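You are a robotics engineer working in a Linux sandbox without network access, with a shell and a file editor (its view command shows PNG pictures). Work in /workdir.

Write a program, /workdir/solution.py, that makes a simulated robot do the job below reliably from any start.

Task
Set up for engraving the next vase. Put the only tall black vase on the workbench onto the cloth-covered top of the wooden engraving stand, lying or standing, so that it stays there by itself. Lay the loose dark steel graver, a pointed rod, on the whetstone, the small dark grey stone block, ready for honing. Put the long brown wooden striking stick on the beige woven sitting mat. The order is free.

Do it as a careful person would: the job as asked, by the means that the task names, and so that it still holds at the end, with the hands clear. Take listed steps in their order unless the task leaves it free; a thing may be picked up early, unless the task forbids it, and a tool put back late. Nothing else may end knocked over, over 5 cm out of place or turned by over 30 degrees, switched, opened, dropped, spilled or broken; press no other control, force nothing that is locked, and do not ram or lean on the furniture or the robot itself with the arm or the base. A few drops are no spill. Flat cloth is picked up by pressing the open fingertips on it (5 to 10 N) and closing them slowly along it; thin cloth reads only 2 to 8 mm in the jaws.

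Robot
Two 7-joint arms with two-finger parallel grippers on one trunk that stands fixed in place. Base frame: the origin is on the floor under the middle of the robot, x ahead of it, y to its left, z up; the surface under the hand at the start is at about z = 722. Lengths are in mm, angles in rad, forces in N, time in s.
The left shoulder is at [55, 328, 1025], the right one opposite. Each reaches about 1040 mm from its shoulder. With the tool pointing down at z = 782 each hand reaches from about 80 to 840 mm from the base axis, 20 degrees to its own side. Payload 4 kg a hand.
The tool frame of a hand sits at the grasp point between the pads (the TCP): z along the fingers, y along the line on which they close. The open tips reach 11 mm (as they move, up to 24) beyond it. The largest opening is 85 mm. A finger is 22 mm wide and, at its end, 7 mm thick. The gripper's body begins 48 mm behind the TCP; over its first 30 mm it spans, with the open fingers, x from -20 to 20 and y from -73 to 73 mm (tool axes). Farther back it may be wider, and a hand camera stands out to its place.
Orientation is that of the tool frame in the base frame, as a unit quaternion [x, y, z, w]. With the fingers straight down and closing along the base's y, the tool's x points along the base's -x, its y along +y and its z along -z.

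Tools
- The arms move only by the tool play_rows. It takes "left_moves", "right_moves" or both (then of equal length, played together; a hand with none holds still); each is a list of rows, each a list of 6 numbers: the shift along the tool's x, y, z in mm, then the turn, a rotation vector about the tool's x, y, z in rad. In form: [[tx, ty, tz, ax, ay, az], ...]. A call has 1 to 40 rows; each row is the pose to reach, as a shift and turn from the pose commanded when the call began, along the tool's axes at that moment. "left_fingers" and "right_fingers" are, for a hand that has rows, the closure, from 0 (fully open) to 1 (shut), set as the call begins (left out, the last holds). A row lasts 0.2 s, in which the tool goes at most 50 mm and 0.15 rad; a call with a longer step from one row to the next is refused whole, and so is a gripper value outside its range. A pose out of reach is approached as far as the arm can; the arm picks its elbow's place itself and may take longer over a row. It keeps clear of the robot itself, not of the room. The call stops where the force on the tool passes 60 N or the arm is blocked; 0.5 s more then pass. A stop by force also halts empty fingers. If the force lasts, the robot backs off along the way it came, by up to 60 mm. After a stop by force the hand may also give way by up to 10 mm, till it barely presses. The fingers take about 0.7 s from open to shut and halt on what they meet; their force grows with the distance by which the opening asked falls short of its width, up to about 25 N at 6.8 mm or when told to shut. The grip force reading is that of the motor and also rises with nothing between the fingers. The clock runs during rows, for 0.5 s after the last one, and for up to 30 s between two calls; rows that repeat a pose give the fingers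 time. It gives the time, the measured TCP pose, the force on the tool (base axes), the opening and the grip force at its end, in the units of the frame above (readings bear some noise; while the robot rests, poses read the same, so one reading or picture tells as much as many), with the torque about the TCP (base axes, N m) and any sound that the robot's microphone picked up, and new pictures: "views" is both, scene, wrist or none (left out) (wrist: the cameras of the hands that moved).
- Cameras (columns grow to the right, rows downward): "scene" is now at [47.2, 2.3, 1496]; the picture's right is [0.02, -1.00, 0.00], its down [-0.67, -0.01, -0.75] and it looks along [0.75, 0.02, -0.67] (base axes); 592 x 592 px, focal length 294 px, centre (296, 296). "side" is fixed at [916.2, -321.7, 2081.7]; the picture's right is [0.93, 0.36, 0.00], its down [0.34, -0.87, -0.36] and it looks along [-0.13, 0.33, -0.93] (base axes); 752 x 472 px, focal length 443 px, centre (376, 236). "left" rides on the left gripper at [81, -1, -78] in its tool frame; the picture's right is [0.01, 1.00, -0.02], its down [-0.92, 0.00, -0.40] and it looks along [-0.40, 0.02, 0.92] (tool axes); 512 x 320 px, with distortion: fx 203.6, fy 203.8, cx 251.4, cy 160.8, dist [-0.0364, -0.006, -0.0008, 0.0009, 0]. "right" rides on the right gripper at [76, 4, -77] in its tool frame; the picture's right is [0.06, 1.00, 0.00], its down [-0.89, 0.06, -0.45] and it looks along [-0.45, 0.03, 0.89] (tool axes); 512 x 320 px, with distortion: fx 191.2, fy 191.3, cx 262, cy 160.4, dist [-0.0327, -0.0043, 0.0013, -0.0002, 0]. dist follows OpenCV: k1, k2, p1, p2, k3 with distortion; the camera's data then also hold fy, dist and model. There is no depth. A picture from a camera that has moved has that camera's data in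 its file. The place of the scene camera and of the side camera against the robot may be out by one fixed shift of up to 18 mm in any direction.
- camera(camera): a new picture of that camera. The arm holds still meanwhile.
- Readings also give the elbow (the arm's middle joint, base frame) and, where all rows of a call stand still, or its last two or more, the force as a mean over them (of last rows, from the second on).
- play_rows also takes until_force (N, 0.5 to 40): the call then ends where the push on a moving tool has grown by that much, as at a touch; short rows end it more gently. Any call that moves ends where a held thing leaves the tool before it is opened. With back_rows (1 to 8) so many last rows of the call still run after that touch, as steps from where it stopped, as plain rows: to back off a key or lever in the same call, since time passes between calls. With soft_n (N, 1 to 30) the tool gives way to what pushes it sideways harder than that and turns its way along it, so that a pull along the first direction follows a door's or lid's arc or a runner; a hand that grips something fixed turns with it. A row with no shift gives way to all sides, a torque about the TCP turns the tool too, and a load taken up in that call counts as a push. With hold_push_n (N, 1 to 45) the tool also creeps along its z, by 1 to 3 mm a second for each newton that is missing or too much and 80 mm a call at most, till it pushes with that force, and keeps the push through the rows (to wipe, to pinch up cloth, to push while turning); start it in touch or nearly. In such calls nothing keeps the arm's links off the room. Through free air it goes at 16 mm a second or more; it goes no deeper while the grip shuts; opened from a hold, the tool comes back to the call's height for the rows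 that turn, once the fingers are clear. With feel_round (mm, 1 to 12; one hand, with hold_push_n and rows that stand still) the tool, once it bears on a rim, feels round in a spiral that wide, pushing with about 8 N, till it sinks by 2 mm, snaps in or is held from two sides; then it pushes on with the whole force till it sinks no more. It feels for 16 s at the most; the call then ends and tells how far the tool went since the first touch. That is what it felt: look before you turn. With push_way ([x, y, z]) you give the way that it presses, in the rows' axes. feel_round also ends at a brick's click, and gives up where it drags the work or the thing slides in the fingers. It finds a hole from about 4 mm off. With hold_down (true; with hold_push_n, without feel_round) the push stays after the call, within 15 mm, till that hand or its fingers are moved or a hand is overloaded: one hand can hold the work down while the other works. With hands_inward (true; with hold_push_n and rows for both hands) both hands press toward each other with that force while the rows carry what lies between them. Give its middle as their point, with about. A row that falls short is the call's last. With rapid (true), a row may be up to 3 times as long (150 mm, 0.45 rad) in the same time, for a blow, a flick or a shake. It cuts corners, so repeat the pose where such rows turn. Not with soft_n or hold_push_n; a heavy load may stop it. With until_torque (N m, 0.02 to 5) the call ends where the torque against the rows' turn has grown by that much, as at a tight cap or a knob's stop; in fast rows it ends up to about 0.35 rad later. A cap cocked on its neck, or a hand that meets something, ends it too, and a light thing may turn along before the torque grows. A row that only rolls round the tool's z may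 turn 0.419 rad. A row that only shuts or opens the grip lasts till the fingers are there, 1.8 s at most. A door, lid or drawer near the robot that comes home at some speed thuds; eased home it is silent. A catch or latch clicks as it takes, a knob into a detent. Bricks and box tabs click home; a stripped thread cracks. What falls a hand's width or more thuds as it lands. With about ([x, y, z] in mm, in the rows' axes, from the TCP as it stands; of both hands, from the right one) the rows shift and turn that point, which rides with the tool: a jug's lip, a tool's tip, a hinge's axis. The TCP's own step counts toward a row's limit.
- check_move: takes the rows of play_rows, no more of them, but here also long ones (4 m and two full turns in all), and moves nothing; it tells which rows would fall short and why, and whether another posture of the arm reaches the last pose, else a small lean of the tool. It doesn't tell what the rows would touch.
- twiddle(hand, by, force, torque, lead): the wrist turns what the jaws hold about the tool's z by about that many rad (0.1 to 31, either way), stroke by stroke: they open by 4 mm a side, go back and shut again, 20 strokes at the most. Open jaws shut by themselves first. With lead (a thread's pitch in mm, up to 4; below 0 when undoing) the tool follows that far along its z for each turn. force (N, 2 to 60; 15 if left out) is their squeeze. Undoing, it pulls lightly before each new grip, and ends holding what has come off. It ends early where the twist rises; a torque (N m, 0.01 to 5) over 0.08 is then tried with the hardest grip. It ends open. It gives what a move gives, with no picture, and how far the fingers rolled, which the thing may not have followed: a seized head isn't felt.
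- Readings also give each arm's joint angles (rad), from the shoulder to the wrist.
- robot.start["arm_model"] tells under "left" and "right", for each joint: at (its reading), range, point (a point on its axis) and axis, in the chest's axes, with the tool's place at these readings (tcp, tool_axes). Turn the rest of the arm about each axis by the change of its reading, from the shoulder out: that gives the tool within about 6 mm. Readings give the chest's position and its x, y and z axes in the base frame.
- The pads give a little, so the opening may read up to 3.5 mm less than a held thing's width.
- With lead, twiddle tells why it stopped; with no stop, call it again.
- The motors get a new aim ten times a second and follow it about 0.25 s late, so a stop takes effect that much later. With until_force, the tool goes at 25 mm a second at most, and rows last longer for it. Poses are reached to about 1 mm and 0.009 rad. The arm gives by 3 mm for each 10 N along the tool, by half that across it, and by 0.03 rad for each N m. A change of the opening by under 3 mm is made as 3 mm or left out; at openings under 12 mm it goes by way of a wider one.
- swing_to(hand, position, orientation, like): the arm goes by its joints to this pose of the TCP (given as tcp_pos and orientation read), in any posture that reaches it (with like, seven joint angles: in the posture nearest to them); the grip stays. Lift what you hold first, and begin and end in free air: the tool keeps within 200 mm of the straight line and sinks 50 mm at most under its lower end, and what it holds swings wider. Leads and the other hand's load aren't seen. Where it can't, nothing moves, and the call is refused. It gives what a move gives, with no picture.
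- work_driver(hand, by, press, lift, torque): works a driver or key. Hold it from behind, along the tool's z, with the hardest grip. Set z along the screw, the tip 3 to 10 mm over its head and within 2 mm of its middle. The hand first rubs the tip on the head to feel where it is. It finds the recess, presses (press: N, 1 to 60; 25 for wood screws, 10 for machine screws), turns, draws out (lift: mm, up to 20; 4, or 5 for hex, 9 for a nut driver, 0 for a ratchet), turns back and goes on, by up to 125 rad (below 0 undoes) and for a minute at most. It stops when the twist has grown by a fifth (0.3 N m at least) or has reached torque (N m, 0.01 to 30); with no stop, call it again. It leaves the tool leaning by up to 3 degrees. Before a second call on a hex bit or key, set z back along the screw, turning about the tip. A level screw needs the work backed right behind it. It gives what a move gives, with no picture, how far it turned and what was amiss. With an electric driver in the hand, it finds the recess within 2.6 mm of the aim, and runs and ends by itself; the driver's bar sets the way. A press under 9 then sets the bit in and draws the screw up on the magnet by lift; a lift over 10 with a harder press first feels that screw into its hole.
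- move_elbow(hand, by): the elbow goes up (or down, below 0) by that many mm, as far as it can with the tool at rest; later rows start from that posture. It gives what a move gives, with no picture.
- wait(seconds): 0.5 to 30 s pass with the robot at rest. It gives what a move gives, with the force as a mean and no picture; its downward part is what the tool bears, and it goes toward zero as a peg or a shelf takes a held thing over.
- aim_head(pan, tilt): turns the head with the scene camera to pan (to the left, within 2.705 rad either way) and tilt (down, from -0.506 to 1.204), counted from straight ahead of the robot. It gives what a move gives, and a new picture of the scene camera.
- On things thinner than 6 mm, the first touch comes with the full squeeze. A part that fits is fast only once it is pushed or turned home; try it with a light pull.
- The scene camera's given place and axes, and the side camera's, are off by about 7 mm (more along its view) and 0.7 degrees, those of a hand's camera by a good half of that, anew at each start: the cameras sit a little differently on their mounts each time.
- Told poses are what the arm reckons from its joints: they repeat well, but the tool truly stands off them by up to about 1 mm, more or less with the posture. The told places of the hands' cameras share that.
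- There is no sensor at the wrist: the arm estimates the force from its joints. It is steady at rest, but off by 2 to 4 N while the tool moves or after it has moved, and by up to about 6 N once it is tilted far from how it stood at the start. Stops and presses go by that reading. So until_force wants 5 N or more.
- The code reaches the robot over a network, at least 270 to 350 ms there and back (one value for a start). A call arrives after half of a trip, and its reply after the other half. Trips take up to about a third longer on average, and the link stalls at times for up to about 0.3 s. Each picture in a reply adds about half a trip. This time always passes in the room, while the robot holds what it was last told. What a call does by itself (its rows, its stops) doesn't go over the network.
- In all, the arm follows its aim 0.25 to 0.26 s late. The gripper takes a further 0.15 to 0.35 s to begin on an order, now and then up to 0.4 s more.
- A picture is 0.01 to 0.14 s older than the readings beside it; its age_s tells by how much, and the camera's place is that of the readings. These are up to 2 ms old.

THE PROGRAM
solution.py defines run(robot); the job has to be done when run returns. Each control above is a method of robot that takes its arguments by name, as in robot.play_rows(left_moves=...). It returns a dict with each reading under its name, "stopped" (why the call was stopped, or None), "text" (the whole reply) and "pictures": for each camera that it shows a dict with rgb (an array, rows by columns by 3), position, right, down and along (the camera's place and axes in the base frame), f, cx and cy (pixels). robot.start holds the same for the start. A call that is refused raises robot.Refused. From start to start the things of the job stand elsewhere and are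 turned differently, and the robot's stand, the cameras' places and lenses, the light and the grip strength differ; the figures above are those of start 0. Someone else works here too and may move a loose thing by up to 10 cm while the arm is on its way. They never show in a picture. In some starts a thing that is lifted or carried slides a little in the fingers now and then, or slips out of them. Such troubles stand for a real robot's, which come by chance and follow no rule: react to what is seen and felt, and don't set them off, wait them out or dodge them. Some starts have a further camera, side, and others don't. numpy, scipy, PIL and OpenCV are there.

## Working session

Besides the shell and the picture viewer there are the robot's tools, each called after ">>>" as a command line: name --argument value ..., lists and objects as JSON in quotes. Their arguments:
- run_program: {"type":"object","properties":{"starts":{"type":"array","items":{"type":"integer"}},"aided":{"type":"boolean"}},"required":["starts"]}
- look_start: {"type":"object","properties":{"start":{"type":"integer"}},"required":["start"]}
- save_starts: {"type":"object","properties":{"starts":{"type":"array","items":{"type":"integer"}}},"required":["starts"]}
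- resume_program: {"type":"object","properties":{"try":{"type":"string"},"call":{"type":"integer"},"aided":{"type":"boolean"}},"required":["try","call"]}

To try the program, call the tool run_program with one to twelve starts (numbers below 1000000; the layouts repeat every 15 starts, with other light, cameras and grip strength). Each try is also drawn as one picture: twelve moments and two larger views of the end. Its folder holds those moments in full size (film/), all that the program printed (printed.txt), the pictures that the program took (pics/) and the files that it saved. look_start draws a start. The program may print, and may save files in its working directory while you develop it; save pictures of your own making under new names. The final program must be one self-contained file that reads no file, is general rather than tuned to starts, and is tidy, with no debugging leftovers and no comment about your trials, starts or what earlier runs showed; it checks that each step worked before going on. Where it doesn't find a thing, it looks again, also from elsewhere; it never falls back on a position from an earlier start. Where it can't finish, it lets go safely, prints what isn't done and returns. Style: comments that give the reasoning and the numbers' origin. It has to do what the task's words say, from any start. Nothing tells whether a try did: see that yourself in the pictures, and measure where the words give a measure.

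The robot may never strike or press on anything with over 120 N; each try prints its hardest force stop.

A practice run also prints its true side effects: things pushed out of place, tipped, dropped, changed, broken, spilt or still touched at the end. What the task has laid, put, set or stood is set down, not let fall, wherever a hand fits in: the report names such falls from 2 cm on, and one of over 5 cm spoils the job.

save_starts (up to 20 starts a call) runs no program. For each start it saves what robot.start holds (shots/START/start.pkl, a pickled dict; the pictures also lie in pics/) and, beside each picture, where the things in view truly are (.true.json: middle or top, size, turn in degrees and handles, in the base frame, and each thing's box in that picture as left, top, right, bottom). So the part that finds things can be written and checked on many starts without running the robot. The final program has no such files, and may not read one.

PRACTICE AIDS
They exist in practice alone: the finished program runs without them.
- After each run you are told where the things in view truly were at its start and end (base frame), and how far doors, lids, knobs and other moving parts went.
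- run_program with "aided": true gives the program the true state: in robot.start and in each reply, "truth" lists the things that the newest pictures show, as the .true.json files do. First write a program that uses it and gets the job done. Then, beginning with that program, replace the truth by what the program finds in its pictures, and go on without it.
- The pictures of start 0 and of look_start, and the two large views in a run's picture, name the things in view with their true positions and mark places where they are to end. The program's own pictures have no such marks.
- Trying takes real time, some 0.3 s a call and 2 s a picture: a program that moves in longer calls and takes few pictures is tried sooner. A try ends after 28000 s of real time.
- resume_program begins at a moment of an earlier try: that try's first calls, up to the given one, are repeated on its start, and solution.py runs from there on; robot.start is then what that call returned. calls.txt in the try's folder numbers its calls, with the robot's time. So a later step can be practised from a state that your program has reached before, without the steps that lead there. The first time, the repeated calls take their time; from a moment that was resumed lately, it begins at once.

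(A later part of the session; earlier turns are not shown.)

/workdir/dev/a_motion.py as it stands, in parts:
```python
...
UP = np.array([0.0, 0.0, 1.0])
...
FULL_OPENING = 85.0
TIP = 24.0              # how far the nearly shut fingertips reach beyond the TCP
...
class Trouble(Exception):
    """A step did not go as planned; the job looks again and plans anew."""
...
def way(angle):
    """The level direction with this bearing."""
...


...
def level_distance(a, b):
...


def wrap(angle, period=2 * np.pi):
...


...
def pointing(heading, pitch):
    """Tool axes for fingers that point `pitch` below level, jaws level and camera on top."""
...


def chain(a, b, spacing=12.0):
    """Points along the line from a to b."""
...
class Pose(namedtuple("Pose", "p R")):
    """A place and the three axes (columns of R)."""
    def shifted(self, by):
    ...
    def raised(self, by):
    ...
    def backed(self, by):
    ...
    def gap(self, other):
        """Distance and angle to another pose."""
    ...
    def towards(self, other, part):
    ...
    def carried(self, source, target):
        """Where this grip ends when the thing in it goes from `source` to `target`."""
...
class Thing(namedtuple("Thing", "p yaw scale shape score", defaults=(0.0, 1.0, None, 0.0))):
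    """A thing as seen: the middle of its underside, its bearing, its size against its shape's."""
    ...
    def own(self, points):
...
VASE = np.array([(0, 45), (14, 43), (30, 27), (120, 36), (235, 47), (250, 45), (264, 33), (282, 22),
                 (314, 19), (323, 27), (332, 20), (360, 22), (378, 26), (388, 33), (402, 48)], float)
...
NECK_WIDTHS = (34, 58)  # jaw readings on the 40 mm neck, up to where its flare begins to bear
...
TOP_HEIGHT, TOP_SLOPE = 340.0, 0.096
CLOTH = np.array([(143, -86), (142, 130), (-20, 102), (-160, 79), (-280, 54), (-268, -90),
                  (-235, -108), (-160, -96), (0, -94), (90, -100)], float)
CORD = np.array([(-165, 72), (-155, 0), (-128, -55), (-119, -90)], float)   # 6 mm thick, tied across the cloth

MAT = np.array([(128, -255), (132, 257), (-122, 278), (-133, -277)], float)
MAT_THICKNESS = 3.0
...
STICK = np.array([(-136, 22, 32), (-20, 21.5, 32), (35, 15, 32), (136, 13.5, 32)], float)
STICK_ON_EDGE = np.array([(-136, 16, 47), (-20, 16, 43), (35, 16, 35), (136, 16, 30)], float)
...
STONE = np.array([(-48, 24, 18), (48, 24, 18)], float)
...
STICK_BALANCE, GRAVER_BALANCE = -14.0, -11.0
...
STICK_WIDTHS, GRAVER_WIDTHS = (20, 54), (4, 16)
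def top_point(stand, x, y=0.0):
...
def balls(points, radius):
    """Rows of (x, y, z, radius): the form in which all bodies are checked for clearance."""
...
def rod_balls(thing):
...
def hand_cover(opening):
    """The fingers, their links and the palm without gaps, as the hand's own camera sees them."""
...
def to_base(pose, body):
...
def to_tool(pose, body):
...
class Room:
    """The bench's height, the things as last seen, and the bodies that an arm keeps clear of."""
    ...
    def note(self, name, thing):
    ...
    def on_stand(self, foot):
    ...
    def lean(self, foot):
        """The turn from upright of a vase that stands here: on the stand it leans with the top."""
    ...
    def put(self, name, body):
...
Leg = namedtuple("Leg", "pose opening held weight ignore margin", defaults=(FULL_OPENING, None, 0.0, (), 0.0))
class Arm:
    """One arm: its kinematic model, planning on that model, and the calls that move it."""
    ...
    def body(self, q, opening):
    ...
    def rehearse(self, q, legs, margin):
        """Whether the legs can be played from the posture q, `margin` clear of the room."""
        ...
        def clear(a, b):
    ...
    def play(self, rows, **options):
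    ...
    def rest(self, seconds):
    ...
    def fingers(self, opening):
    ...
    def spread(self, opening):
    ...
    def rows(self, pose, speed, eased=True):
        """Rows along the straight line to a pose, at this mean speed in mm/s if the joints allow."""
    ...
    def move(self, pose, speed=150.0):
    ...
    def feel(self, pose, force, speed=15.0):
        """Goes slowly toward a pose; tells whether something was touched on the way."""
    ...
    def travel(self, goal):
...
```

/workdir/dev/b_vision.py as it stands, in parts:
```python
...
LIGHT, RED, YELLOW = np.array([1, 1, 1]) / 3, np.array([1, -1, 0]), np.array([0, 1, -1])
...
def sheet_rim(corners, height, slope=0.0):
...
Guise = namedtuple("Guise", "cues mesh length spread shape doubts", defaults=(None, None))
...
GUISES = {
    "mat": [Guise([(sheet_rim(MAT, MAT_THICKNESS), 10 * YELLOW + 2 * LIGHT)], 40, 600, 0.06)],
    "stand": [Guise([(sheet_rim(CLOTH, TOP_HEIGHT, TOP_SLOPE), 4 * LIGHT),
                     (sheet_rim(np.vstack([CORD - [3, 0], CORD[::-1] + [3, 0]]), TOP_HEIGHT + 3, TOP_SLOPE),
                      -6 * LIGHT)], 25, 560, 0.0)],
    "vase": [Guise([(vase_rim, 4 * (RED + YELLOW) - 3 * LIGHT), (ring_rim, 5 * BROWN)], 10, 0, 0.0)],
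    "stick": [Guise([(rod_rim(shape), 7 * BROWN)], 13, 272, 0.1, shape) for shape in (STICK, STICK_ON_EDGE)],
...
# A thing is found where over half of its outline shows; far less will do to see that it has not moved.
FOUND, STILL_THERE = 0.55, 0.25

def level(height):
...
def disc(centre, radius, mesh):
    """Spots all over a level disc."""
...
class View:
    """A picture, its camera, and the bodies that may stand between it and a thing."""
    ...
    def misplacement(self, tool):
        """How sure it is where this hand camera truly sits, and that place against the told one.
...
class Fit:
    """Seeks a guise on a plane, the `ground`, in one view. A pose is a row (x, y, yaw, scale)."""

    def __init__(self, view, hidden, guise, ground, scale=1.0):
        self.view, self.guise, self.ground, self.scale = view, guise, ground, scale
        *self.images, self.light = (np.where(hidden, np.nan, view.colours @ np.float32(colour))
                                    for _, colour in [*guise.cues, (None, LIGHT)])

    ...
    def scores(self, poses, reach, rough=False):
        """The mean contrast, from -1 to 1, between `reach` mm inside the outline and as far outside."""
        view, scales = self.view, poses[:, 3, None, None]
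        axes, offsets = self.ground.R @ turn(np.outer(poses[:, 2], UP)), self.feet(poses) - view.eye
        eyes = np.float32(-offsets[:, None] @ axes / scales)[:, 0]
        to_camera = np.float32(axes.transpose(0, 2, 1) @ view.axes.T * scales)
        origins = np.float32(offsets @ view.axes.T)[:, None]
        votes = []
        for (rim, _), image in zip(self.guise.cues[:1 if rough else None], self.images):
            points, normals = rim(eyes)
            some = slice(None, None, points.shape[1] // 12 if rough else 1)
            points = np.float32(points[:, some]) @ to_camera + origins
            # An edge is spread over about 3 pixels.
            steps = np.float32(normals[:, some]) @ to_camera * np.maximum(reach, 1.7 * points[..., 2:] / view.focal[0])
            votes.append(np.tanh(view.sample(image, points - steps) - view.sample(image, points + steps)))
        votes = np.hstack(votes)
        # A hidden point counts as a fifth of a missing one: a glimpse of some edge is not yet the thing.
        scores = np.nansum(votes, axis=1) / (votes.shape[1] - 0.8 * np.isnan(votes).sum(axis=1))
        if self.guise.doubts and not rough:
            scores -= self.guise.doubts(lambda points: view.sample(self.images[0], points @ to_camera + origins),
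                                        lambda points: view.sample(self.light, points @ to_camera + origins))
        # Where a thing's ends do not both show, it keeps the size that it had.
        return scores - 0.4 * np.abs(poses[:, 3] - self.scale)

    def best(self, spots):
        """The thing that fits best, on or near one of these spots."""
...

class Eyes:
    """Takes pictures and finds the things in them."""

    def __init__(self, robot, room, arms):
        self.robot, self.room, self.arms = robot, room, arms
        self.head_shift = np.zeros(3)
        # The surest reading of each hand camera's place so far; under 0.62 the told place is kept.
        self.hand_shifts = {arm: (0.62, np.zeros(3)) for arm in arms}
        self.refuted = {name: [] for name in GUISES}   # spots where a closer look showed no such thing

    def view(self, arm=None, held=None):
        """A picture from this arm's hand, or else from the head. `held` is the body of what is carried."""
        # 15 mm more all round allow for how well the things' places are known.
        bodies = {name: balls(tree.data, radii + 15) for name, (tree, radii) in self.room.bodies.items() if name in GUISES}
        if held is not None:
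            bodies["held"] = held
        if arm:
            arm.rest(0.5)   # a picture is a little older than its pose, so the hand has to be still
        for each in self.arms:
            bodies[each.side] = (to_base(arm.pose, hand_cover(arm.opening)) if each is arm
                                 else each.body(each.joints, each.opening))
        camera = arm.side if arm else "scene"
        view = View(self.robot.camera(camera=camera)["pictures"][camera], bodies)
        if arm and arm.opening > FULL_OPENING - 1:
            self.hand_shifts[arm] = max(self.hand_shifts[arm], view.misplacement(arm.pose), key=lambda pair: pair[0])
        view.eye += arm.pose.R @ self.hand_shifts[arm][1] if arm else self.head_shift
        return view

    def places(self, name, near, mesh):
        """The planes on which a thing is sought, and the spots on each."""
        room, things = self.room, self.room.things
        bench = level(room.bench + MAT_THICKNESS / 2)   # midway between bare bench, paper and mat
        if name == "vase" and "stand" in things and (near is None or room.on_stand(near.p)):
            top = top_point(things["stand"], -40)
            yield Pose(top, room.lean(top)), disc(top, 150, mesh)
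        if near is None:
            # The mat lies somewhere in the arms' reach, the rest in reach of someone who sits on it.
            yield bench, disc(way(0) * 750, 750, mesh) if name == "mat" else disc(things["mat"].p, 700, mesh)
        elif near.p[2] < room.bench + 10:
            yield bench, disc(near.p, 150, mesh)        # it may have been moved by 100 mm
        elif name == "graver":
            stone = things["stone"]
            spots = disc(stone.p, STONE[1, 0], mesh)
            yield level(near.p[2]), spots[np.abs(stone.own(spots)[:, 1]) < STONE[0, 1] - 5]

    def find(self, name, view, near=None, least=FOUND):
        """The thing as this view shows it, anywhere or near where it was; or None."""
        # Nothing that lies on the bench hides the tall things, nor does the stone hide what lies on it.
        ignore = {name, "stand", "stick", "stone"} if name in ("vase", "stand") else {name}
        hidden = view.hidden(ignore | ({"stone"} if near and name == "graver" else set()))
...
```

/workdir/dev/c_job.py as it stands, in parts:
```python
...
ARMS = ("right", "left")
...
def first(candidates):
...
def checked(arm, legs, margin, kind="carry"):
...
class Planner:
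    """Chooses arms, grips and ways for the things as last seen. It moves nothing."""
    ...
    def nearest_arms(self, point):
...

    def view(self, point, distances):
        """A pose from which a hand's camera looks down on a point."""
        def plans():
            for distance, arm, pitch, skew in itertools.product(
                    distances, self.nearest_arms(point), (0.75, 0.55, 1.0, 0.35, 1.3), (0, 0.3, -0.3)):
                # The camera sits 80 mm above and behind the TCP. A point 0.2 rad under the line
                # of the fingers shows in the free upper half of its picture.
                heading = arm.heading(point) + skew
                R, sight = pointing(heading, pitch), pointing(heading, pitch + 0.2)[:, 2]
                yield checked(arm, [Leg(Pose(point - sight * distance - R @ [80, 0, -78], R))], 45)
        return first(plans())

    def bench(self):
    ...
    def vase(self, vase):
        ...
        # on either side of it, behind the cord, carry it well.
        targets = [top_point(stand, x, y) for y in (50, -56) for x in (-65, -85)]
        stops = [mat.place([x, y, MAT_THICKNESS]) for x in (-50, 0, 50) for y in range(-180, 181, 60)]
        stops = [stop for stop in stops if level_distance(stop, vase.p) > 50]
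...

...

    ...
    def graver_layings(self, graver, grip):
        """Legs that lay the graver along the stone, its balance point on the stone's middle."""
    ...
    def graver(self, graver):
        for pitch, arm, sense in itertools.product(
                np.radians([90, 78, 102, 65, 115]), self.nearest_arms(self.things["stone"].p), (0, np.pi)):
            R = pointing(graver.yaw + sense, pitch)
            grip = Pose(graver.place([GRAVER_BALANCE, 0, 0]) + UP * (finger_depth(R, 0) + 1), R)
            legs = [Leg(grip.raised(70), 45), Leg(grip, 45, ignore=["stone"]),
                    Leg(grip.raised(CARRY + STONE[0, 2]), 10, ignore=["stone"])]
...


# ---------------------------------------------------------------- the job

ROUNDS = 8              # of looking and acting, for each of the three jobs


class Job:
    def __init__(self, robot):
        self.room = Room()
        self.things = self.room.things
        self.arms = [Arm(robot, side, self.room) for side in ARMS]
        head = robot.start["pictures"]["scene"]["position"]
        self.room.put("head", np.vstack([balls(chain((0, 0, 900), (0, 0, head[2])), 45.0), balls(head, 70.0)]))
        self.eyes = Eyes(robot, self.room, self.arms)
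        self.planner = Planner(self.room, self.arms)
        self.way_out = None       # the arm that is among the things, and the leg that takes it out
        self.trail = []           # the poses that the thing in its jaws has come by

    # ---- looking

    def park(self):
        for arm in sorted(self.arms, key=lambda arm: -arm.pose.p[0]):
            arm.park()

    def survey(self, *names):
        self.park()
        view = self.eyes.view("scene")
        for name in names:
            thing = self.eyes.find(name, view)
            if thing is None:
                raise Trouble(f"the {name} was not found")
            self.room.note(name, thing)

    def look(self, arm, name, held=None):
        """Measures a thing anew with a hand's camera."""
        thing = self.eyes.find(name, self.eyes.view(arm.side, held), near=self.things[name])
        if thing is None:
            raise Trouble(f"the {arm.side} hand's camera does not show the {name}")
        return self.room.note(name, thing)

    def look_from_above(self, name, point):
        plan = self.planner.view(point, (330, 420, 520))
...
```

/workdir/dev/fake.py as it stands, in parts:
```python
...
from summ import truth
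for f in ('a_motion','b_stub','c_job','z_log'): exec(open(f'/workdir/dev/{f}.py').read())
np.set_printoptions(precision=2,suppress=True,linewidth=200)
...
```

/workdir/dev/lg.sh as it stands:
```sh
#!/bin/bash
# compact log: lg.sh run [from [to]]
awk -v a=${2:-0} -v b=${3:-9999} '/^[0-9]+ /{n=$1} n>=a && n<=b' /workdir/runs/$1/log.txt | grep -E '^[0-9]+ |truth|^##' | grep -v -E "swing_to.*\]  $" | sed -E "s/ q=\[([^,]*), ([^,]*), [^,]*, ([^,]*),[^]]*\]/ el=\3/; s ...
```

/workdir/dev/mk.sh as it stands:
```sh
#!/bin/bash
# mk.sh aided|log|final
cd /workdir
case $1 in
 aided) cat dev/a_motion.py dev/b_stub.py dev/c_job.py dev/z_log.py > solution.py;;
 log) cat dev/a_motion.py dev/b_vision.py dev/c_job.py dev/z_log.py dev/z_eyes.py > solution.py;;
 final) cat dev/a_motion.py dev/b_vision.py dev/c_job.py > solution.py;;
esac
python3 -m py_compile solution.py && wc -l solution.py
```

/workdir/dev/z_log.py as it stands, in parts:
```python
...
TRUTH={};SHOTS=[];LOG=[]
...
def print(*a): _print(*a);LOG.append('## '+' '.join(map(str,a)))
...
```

View /tmp/m.png

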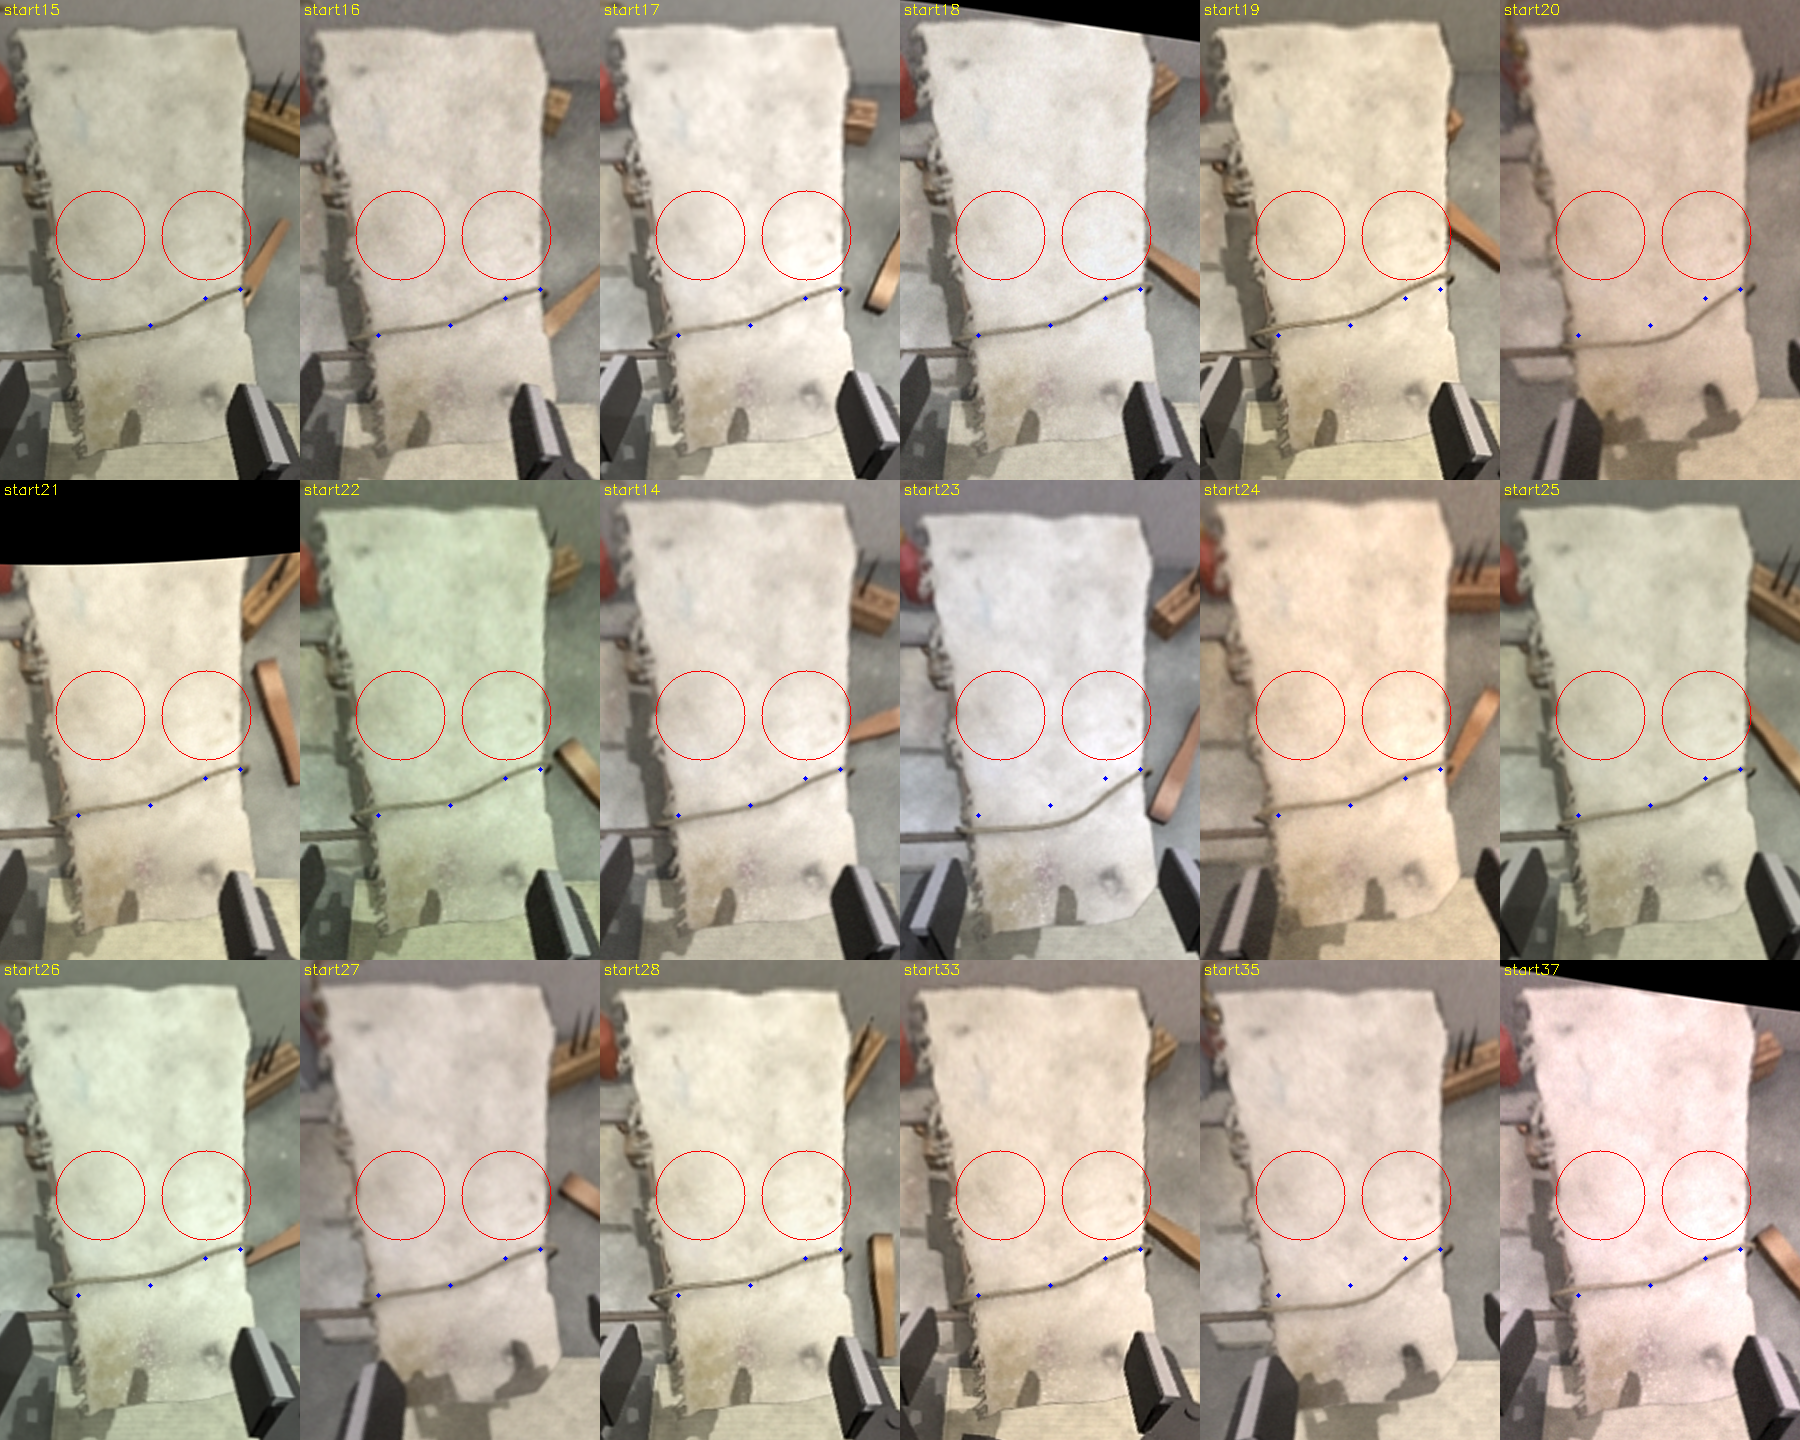

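```bash
cd /workdir && cp dev/c_job.py dev/c_job_old.py && python3 - <<'E'
import re
def sub(f,a,b):
    s=open(f).read(); assert s.count(a)==1,(f,a,s.count(a)); open(f,'w').write(s.replace(a,b))
A,B,C='dev/a_motion.py','dev/b_vision.py','dev/c_job.py'
sub(A,'''CORD = np.array([(-165, 72), (-155, 0), (-128, -55), (-119, -90)], float)   # 6 mm thick, tied across the cloth
''','')
sub(B,'''    "stand": [Guise([(sheet_rim(CLOTH, TOP_HEIGHT, TOP_SLOPE), 4 * LIGHT),
                     (sheet_rim(np.vstack([CORD - [3, 0], CORD[::-1] + [3, 0]]), TOP_HEIGHT + 3, TOP_SLOPE),
                      -6 * LIGHT)], 25, 560, 0.0)],
''','''    "stand": [Guise([(sheet_rim(CLOTH, TOP_HEIGHT, TOP_SLOPE), 5 * LIGHT)], 20, 560, 0.0)],
''')
sub(B,'''    def __init__(self, view, hidden, guise, ground, scale=1.0):
        self.view, self.guise, self.ground, self.scale = view, guise, ground, scale
''','''    def __init__(self, view, hidden, guise, ground, scale=1.0, refuted=()):
        self.view, self.guise, self.ground, self.scale, self.refuted = view, guise, ground, scale, refuted
''')
sub(B,'''        # Where a thing's ends do not both show''','''        for spot in self.refuted:   # each look in vain gives the runners-up their turn
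            scores -= 0.1 * (np.linalg.norm(poses[:, :2] - spot[:2], axis=1) < 50)
        # Where a thing's ends do not both show''')
s=open(B).read(); s=s[:s.index('class Eyes:')]+'''class Eyes:
    """Takes pictures and finds the things in them."""

    def __init__(self, robot, room, arms):
        self.robot, self.room, self.arms = robot, room, arms
        self.shifts = {"scene": np.zeros(3), "side": np.zeros(3)}   # corrections to these cameras' told places
        # The surest reading of each hand camera's place so far; under 0.62 the told place is kept.
        self.hand_shifts = {arm: (0.62, np.zeros(3)) for arm in arms}
        self.refuted = {name: [] for name in GUISES}   # spots where a closer look showed no such thing

    def picture(self, camera, held):
        # 15 mm more all round allow for how well the things' places are known.
        bodies = {name: balls(tree.data, radii + 15) for name, (tree, radii) in self.room.bodies.items() if name in GUISES}
        bodies.update({arm.side: arm.body(arm.joints, arm.opening) for arm in self.arms})
        if held is not None:
            bodies["held"] = held
        return View(self.robot.camera(camera=camera)["pictures"][camera], bodies)

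    def far_view(self, camera="scene", held=None):
        """A picture from the head or the side. `held` is the body of what is being carried."""
        view = self.picture(camera, held)
        view.eye += self.shifts[camera]
        return view

    def hand_view(self, arm, held=None):
        arm.rest(0.5)   # a picture is a little older than its pose, so the hand has to be still
        view = self.picture(arm.side, held)
        view.bodies[arm.side] = to_base(arm.pose, hand_cover(arm.opening))
        if arm.opening > FULL_OPENING - 1:
            self.hand_shifts[arm] = max(self.hand_shifts[arm], view.misplacement(arm.pose), key=lambda pair: pair[0])
        view.eye += arm.pose.R @ self.hand_shifts[arm][1]
        return view

    def places(self, name, near, radius, mesh):
        """The planes on which a thing is sought, and the spots on each."""
        room, things = self.room, self.room.things
        bench = level(room.bench + MAT_THICKNESS / 2)   # midway between bare bench, paper and mat
        if near:
            yield Pose(near.p, room.lean(near.p)), disc(near.p, radius, mesh)
        elif name == "mat":   # it lies somewhere in the arms' reach, the rest in reach of someone who sits on it
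            yield bench, disc(way(0) * 750, 750, mesh)
        else:
            yield bench, disc(things["mat"].p, 750, mesh)
            if name == "vase":
                top = top_point(things["stand"], -40)
                yield Pose(top, room.lean(top)), disc(top, 150, mesh)

    def find(self, name, view, near=None, least=FOUND, radius=150):
        """The thing as this view shows it, anywhere or near where it was (it may be moved by 100 mm); or None."""
        # Nothing that lies on the bench hides the tall things, nor does the stone hide what lies on it.
        ignore = {name, "stand", "stick", "stone"} if name in ("vase", "stand") else {name}
        hidden = view.hidden(ignore | ({"stone"} if near and name == "graver" else set()))
        knowledge = dict(scale=near.scale) if near else dict(refuted=self.refuted[name])
        thing = max((Fit(view, hidden, guise, ground, **knowledge).best(spots) for guise in GUISES[name]
                     for ground, spots in self.places(name, near, radius, guise.mesh)), key=lambda thing: thing.score)
        if name == "mat":   # it is much the same either way round: its x is to point away from the robot
            thing = thing._replace(yaw=wrap(thing.yaw, np.pi))
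        return thing if thing.score > least else None

    def confirm(self, name, view, thing):
        """The thing as this view shows it at its old place; None if it is gone or fits clearly better elsewhere."""
        here = self.find(name, view, thing, STILL_THERE, radius=10)
        if here is None or self.find(name, view, thing, here.score + 0.15):
            return None
        # A part of a long outline tells little about the place along it, but much about the rest.
        if name != "vase" and (abs(thing.own(here.p)[1]) > 12 or abs(wrap(here.yaw - thing.yaw, np.pi)) > 0.15):
            return None
        return here
'''
open(B,'w').write(s)

sub(C,'''    def view(self, point, distances):
        """A pose from which a hand's camera looks down on a point."""
        def plans():
            for distance, arm, pitch, skew in itertools.product(
                    distances, self.nearest_arms(point), (0.75, 0.55, 1.0, 0.35, 1.3), (0, 0.3, -0.3)):
                # The camera sits 80 mm above and behind the TCP. A point 0.2 rad under the line
                # of the fingers shows in the free upper half of its picture.
                heading = arm.heading(point) + skew
                R, sight = pointing(heading, pitch), pointing(heading, pitch + 0.2)[:, 2]
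                yield checked(arm, [Leg(Pose(point - sight * distance - R @ [80, 0, -78], R))], 45)
        return first(plans())
''','''    def lookouts(self):
        """Poses from which the hands' cameras overlook the bench, 100 mm higher than the vase is tall."""
        for heading, arm in itertools.product((0, 0.6, -0.6), self.arms):
            place = arm.shoulder * [1, 1, 0] + way(heading) * 520 + UP * (self.room.bench + VASE[-1, 0] + 100)
            yield checked(arm, [Leg(Pose(place, pointing(heading, 0.7)))], 45)

    def close_views(self, point, nearest):
        """Poses from which a hand's camera looks down on a point, from this distance or more."""
        for distance, arm, pitch, skew in itertools.product(
                nearest + np.array([0, 90, 190]), self.nearest_arms(point), (0.75, 0.55, 1.0, 0.35, 1.3), (0, 0.3, -0.3)):
            # The camera sits 80 mm above and behind the TCP. A point 0.2 rad under the line
            # of the fingers shows in the free upper half of its picture.
            heading = arm.heading(point) + skew
            R, sight = pointing(heading, pitch), pointing(heading, pitch + 0.2)[:, 2]
            yield checked(arm, [Leg(Pose(point - sight * distance - R @ [80, 0, -78], R))], 45)
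''')
sub(C,'''        targets = [top_point(stand, x, y) for y in (50, -56) for x in (-65, -85)]
''','''        targets = [top_point(stand, x, y) for x, y in ((-65, 50), (-85, 48), (-65, -54))]
''')
sub(C,'''        for pitch, arm, sense in itertools.product(
                np.radians([90, 78, 102, 65, 115]), self.nearest_arms(self.things["stone"].p), (0, np.pi)):
            R = pointing(graver.yaw + sense, pitch)
''','''        for pitch, arm, sense in itertools.product(
                np.radians([90, 78, 102, 65, 115]), self.nearest_arms(self.things["stone"].p), (0, np.pi)):
            ahead = arm.heading(graver.p)
            R = pointing(ahead + wrap(graver.yaw - ahead, np.pi) + sense, pitch)
''')
s=open(C).read(); s=s[:s.index('# ---------------------------------------------------------------- the job')]+'''# ---------------------------------------------------------------- the job

ROUNDS = 6              # of looking and acting, for each step and pass; two or three do when nothing goes wrong


class Job:
    def __init__(self, robot):
        self.robot, self.room = robot, Room()
        self.things = self.room.things
        self.arms = [Arm(robot, side, self.room) for side in ARMS]
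        head = robot.start["pictures"]["scene"]["position"]
        self.room.put("head", np.vstack([balls(chain((0, 0, 900), (0, 0, head[2])), 45.0), balls(head, 70.0)]))
        self.eyes = Eyes(robot, self.room, self.arms)
        self.planner = Planner(self.room, self.arms)
        self.stand_from_head = None   # the stand as the head saw it when it was measured
        self.way_out = None           # the arm that is among the things, and the leg that takes it out
        self.trail = []               # the poses that the thing in its jaws has come by

    # ---- looking

    def overviews(self):
        """Pictures of the bench, from ever more places."""
        self.park()
        yield self.eyes.far_view()
        if "side" in self.robot.start["pictures"]:
            yield self.eyes.far_view("side")
        pan, tilt = self.robot.start["head pan, tilt"]
        for aside in (-0.5, 0.5):
            self.robot.aim_head(pan=pan + aside, tilt=tilt)
            view = self.eyes.far_view()
            self.robot.aim_head(pan=pan, tilt=tilt)
            yield view
        for plan in filter(None, self.planner.lookouts()):
            self.begin(plan)
            yield self.eyes.hand_view(plan.arm)

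    def survey(self, *names):
        """Finds these things, wherever they are now."""
        missing = list(names)
        for view in self.overviews():
            while missing and (thing := self.eyes.find(missing[0], view)):
                self.room.note(missing.pop(0), thing)
            if not missing:
                return
        raise Trouble(f"no camera shows the {missing[0]}")

    def measure(self, name, views):
        """Measures a thing anew in the first of these close views that shows it, and returns that view."""
        for view in views:
            if thing := self.eyes.find(name, view, near=self.things[name]):
                self.room.note(name, thing)
                self.eyes.refuted[name].clear()
                return view
        self.eyes.refuted[name].append(self.things[name].p)
        raise Trouble(f"a close look does not show the {name}")

    def close_views(self, point, distance=330):
        """Two pictures of a point from a hand; from 330 mm they take in 150 mm all round it."""
        for plan in itertools.islice(filter(None, self.planner.close_views(point, distance)), 2):
            self.begin(plan)
            yield self.eyes.hand_view(plan.arm)

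    def confirm(self, name, view, thing):
        here = self.eyes.confirm(name, view, thing)
        if here is None:
            raise Trouble(f"the {name} is no longer where it was")
        return here

    # ---- moving among the things

    def park(self):
        for arm in sorted(self.arms, key=lambda arm: -arm.pose.p[0]):
            arm.park()

    def begin(self, plan):
        """Brings the plan's arm to its first pose, with the other one out of the way."""
        for arm in self.arms:
            if arm is not plan.arm:
                arm.park()
        plan.arm.travel(plan.posture)
        plan.arm.spread(plan.legs[0].opening)

    def approach(self, name, planner):
        """Goes to just before a thing and looks at it, till it is where the plan takes it to be."""
        plan = planner(self.things[name])
        for _ in range(5):
            if plan is None:
                raise Trouble(f"no arm can get at the {name}")
            self.begin(plan)
            arm, expected = plan.arm, self.things[name]
            self.measure(name, [self.eyes.hand_view(arm)])
            plan = planner(self.things[name])
            if (plan and plan.arm is arm and level_distance(expected.p, self.things[name].p) < 35
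                    and arm.pose.gap(plan.legs[0].pose)[0] < 70):
                self.begin(plan)
                return plan
        raise Trouble(f"the {name} is not seen in the same place twice")

    def go_in(self, plan, name, goal, steps):
        """Closes in on a thing in steps, and after each makes sure that it is still there."""
        arm, start, planned, shift = plan.arm, plan.legs[0], self.things[name], 0
        self.way_out = (arm, start)
        for step in range(1, steps + 1):
            aim = start.pose.towards(goal, step / steps).shifted(shift)
            if arm.feel(aim, 8, speed=25) and arm.pose.gap(aim)[0] > 14:
                raise Trouble(f"the hand met something on its way to the {name}")
            shift = self.confirm(name, self.eyes.hand_view(arm), planned).p - planned.p

    def grip(self, arm, widths):
        arm.fingers(0)
        if not widths[0] <= arm.opening <= widths[1]:
            raise Trouble(f"the jaws closed to {arm.opening:.0f} mm")

    def carry(self, arm, poses, speed):
        for pose in poses:
            self.trail.append(arm.pose)
            arm.move(pose, speed)
            if not arm.holding:
                raise Trouble("the thing slipped out of the fingers")

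    def lower(self, arm, pose, force):
        """Lowers what is held, from just above its place, until it bears."""
        if not arm.feel(pose.raised(-12), force):
            raise Trouble("nothing was felt under the thing")

    def leave(self, arm, away):
        """Lets go and takes the hand out."""
        self.trail, self.way_out = [], None
        if arm.holding:   # a little at first, so that the thing settles while the pads still guard it
            arm.fingers(arm.opening + 7)
        arm.spread(away.opening)
        arm.move(away.pose, 50)

    def recover(self):
        """Puts what is still held back where it came from, and takes the hand out."""
        if self.way_out is None:
            return
        arm, away = self.way_out
        arm.rest(1.0)   # jaws that have lost their thing take this long to shut
        while len(self.trail) > 1 and arm.holding:
            arm.move(self.trail.pop(), 60)
        if self.trail and arm.holding:
            arm.feel(self.trail[0].raised(-10), 8, speed=20)
        elif self.trail:
            away = Leg(arm.pose.raised(40).backed(40), 0)
        self.leave(arm, away)

    # ---- the steps: each tells whether it found its work done

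    def take_bearings(self):
        """Finds the bench's height with the shut fingertips, then sets the head's camera right by a hand's."""
        self.survey("mat", "stand", "vase")
        plan = self.planner.bench()
        if plan is None:
            raise Trouble("no arm reaches the mat")
        self.begin(plan)
        arm, (high, low, down) = plan.arm, plan.legs
        self.way_out = (arm, high)
        arm.move(low.pose)
        if not arm.feel(down.pose.raised(-25), 6):
            raise Trouble("the bench was not felt")
        self.room.bench = arm.pose.p[2] - TIP - MAT_THICKNESS
        self.leave(arm, high)
        self.survey("mat")
        from_head = self.things["mat"]
        self.measure("mat", self.close_views(from_head.p, 420))
        self.eyes.shifts["scene"] += self.things["mat"].p - from_head.p
        self.measure_stand()
        return True

    def measure_stand(self):
        self.survey("stand", "vase")
        self.stand_from_head = self.things["stand"]
        self.measure("stand", self.close_views(top_point(self.stand_from_head, -20), 380))

    def vase_round(self):
        before = self.things["vase"]
        self.survey("vase")
        if self.room.on_stand(self.things["vase"].p):
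            if self.room.on_stand(before.p):   # the hand knew better than the head how far off it stands
                self.room.note("vase", before)
            return True
        if not self.eyes.confirm("stand", self.eyes.far_view(), self.stand_from_head):
            self.measure_stand()
        plan = self.approach("vase", self.planner.vase)
        arm, (_, grip, slid, _, high, above, down, away) = plan.arm, plan.legs
        vase = self.things["vase"]
        # The vase tips at a push of 1 N, far less than the arm feels, and falls once its neck has
        # been pushed by 85 mm. Steps of 40 mm cannot do that.
        self.go_in(plan, "vase", grip.pose, 3)
        self.grip(arm, NECK_WIDTHS)
        empty = arm.load
        self.carry(arm, [arm.pose.raised(8), slid.pose.raised(15)], 20)
        arm.rest(0.5)
        weight = arm.load - empty
        if weight > self.planner.vase_weight + 0.5:
            self.planner.vase_weight = weight + 0.5
            raise Trouble(f"the vase weighs {weight:.0f} N, more than planned for")
        self.carry(arm, [high.pose, above.pose, down.pose.raised(40)], 100)
        foot = down.pose.p + down.pose.R @ grip.pose.R.T @ (vase.p - grip.pose.p)
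        if self.room.on_stand(foot):
            self.confirm("stand", self.eyes.far_view(held=to_base(arm.pose, down.held)), self.stand_from_head)
        self.lower(arm, down.pose, 9)
        self.room.note("vase", vase._replace(p=foot))
        self.leave(arm, away)
        return False

    def rake(self, plan):
        arm, (_, above, on, end, away) = plan.arm, plan.legs
        self.go_in(plan, "stick", above.pose, 1)
        # Either the tips come to bear on the stick, or they wedge it nearer and sink behind it.
        bearing_on = arm.feel(on.pose.raised(10 - STICK[0, 2]), 5, speed=10)
        press = dict(hold_push_n=10, push_way=(-UP @ arm.pose.R).tolist()) if bearing_on else {}
        # The whole 8 s of a call: the press follows only slowly if the stick rolls under the tips.
        pull = (end.pose.p - on.pose.p) * [1, 1, 0]
        stopped = arm.play(arm.rows(arm.pose.shifted(pull), 1, eased=False), **press)
        self.way_out = (arm, away._replace(pose=arm.pose.raised(70).backed(50)))
        if stopped:
            raise Trouble(f"raking the stick stopped: {stopped}")
        arm.move(arm.pose.raised(40).backed(15), 40)
        self.leave(*self.way_out)

    def stick_round(self):
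        self.survey("mat", "stick")
        stick, mat = self.things["stick"], self.things["mat"]
        ends = mat.own(stick.place(stick.shape[[0, -1]] * [1, 0, 0]))
        if (np.abs(ends[:, :2]) < np.abs(MAT).min(axis=0)).all():
            return True
        self.measure("stick", self.close_views(stick.p))
        for _ in range(5):
            plan = self.approach("stick", self.planner.stick)
            if plan.kind == "rake":
                self.rake(plan)
            else:
                _, grip, *legs, down, away = plan.legs
                self.go_in(plan, "stick", grip.pose, 1)
                self.grip(plan.arm, STICK_WIDTHS)
                self.carry(plan.arm, [leg.pose for leg in legs], 100)
                self.lower(plan.arm, down.pose, 7)
                self.room.put("stick", to_base(down.pose, down.held))
                self.leave(plan.arm, away)
            if plan.kind == "carry":
                break
            self.measure("stick", [self.eyes.hand_view(plan.arm)])
        return False

    def graver_round(self):
        self.survey("stone")
        view = self.measure("stone", self.close_views(self.things["stone"].p, 260))
        stone = self.things["stone"]
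        # It rests on the stone if it shows at the height of its top, its balance point well inside the edges.
        laid = self.eyes.find("graver", view, Thing(stone.place([0, 0, STONE[0, 2]])), ON_STONE, radius=45)
        if laid and (np.abs(stone.own(laid.place([GRAVER_BALANCE, 0, 0]))[:2]) < STONE[1, :2] - 6).all():
            return True
        self.survey("graver")
        plan = self.approach("graver", self.planner.graver)
        arm, (_, grip, high, above, _, _) = plan.arm, plan.legs
        graver = self.things["graver"]
        held = to_tool(grip.pose, rod_balls(graver))
        self.go_in(plan, "graver", grip.pose.raised(15), 1)
        # The rod is only 11 mm thick: feel for the bench, and close just clear of it.
        if not arm.feel(grip.pose.raised(-10), 6, speed=10):
            raise Trouble("the bench was not felt beside the graver")
        arm.move(arm.pose.raised(3))
        self.grip(arm, GRAVER_WIDTHS)
        self.carry(arm, [high.pose, above.pose], 120)
        self.measure("stone", [self.eyes.hand_view(arm, to_base(arm.pose, held))])
        layings = sorted(self.planner.graver_layings(graver, grip.pose),
                         key=lambda legs: legs[0].pose.gap(arm.pose)[1] > np.pi / 2)
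        laying = first(legs for legs in layings if arm.rehearse(arm.joints, legs, 5))
        if laying is None:
            raise Trouble("the stone is out of this hand's reach")
        above, down, away = laying
        self.carry(arm, [above.pose, down.pose.raised(15)], 100)
        self.lower(arm, down.pose, 5)
        self.confirm("stone", self.eyes.hand_view(arm, to_base(arm.pose, held)), self.things["stone"])
        self.leave(arm, away)
        return False

    def withdraw(self):
        self.park()
        return True

    # ---- all of it

    def persist(self, step):
        """Repeats a step till it finds its work done; tells whether it came to that."""
        for _ in range(ROUNDS):
            try:
                self.recover()
                if step():
                    return True
            except Trouble as trouble:
                print(f"Setback: {trouble}.")
        return False

    def run(self):
        # The vase goes first, since it stands in the way to the rest.
        steps = {"the vase onto the stand": self.vase_round, "the stick onto the mat": self.stick_round,
                 "the graver onto the whetstone": self.graver_round}
        undone = list(steps)
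        if self.persist(self.take_bearings):
            for _ in range(2):   # the second pass sees to it that the later work has undone nothing
                undone = [name for name, step in steps.items() if not self.persist(step)]
        self.persist(self.withdraw)
        print("Not done: " + "; ".join(undone) + "." if undone else "Vase, stick and graver are in their places.")


def run(robot):
    Job(robot).run()
'''
open(C,'w').write(s)
sub(B,'FOUND, STILL_THERE = 0.55, 0.25','FOUND, ON_STONE, STILL_THERE = 0.55, 0.4, 0.25')
open('dev/z_eyes.py','w').write('''

_pic=Eyes.picture;_find=Eyes.find;_ps=Planner.stick;_pv=Planner.vase
def picture(s,camera,held):
    r=s.robot;got={}
    class R:
        def camera(_,**k): rep=r.camera(**k);got.update(rep['pictures']);return rep
    s.robot=R();v=_pic(s,camera,held);s.robot=r
    v.rec=dict(camera=camera,pic=got[camera],truth=dict(TRUTH),bench=s.room.bench,finds=[],things={k:tuple(t) for k,t in s.room.things.items()},arms={a.side:(tuple(a.pose),a.joints,a.opening) for a in s.arms},call=r.n)
    v.k=len(SHOTS);SHOTS.append(v.rec);return v
def find(s,name,view,near=None,least=FOUND,radius=150):
    t=_find(s,name,view,near,-9,radius);view.rec.update(eye=view.eye.copy(),bodies=view.bodies)
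    view.rec['finds'].append((name,near and tuple(near),least,radius,tuple(t)))
    LOG.append(f"   see #{view.k} {view.rec['camera']} {name} {'all' if near is None else radius} p={t.p.round().astype(int).tolist()} yaw={np.degrees(t.yaw):.0f} k={t.scale:.2f}{' edge' if t.shape is STICK_ON_EDGE else ''} s={t.score:.2f}/{least:.2f}")
    return t if t.score>least else None
def ps(s,t):
    p=_ps(s,t);LOG.append(f"   plan stick {p and (p.arm.side,p.kind,t.own(p.legs[2].pose.p).round().tolist())}");return p
def pv(s,t):
    p=_pv(s,t);LOG.append(f"   plan vase {p and (p.arm.side,p.kind,s.things['stand'].own(p.legs[-2].pose.p).round().tolist())}");return p
Eyes.picture=picture;Eyes.find=find;Planner.stick=ps;Planner.vase=pv
''')
sub('dev/lg.sh',"|truth|","|truth|^   see|^   plan|")
E
dev/mk.sh log; sed -i "s/('a_motion','b_stub','c_job','z_log')/('a_motion','b_vision','c_job','z_log')/" dev/fake.py; OMP_NUM_THREADS=1 timeout 400 python3 dev/fake.py
```

```text
1489 solution.py
0 vase: right carry pitch -0 end [ 647.  -31. 1075.] route 1 1.5s | stick: left rake pitch 29 end [879.  12. 773.] route 2 4.7s | graver: right carry pitch 90 end [ 632. -315.  766.] route 1 0.1s
1 vase: right carry pitch -0 end [ 679.  -93. 1081.] route 1 1.3s | stick: right rake pitch 45 end [ 893. -137.  785.] route 1 0.3s | graver: right carry pitch 90 end [ 690. -398.  773.] route 1 0.0s
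2 vase: right carry pitch -0 end [ 634.    0. 1066.] route 1 1.2s | stick: left draw pitch 36 end [775. -17. 746.] route 2 3.2s | graver: right carry pitch 90 end [ 431. -316.  758.] route 1 0.1s
3 vase: right carry pitch -0 end [ 666.  -40. 1080.] route 1 1.2s | stick: right carry pitch 36 end [601.  87. 763.] route 1 0.2s | graver: right carry pitch 90 end [ 665. -273.  772.] route 1 0.1s
4 vase: right carry pitch -0 end [ 659.  -52. 1063.] route 1 1.2s | stick: right rake pitch 29 end [ 843. -197.  765.] route 1 0.3s | graver: right carry pitch 90 end [ 659. -364.  755.] route 1 0.1s
5 vase: right carry pitch -0 end [ 884. -168. 1405.] route 1 1.4s | stick: right carry pitch 36 end [ 614. -170.  754.] route 1 0.1s | graver: right carry pitch 90 end [ 706. -617.  766.] route 1 0.0s
6 vase: right carry pitch -0 end [ 697.   31. 1065.] route 1 1.1s | stick: right draw pitch 31 end [754. -62. 739.] route 1 0.2s | graver: right carry pitch 90 end [ 717. -237.  755.] route 1 0.0s
7 vase: right carry pitch -0 end [ 707.   44. 1080.] route 1 1.2s | stick: right carry pitch 31 end [624. 212. 762.] route 1 0.1s | graver: right carry pitch 90 end [ 707. -248.  771.] route 1 0.1s
8 vase: right carry pitch -0 end [ 672.  120. 1074.] route 1 1.3s | stick: left carry pitch 36 end [606. 289. 757.] route 2 1.8s | graver: right carry pitch 90 end [ 673. -108.  766.] route 1 0.1s
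9 vase: right carry pitch -0 end [ 665.  218. 1082.] route 1 1.4s | stick: left rake pitch 36 end [917. 273. 784.] route 2 1.4s | graver: right carry pitch 90 end [724. -71. 774.] route 1 0.1s
10 vase: right carry pitch -0 end [ 662.  101. 1067.] route 1 1.4s | stick: right draw pitch 21 end [749.  27. 738.] route 1 0.2s | graver: right carry pitch 90 end [ 681. -140.  757.] route 1 0.1s
11 vase: right carry pitch -0 end [ 668.  -29. 1074.] route 1 1.3s | stick: right rake pitch 36 end [ 842. -139.  774.] route 1 0.3s | graver: right carry pitch 90 end [ 638. -299.  765.] route 1 0.1s
12 vase: right carry pitch -0 end [ 874.  -64. 1395.] route 1 0.9s | stick: right rake pitch 45 end [ 859. -400.  772.] route 1 0.3s | graver: right carry pitch 90 end [ 428. -575.  756.] route 1 0.0s
13 vase: right carry pitch -0 end [ 675.   91. 1079.] route 1 1.2s | stick: left carry pitch 50 end [592. 252. 759.] route 2 1.7s | graver: right carry pitch 90 end [ 700. -207.  769.] route 1 0.1s
14 vase: right carry pitch -0 end [ 675.  -98. 1079.] route 1 1.4s | stick: right rake pitch 17 end [ 995. -131.  777.] route 1 1.5s | graver: right carry pitch 90 end [ 660. -330.  769.] route 1 0.1s
```

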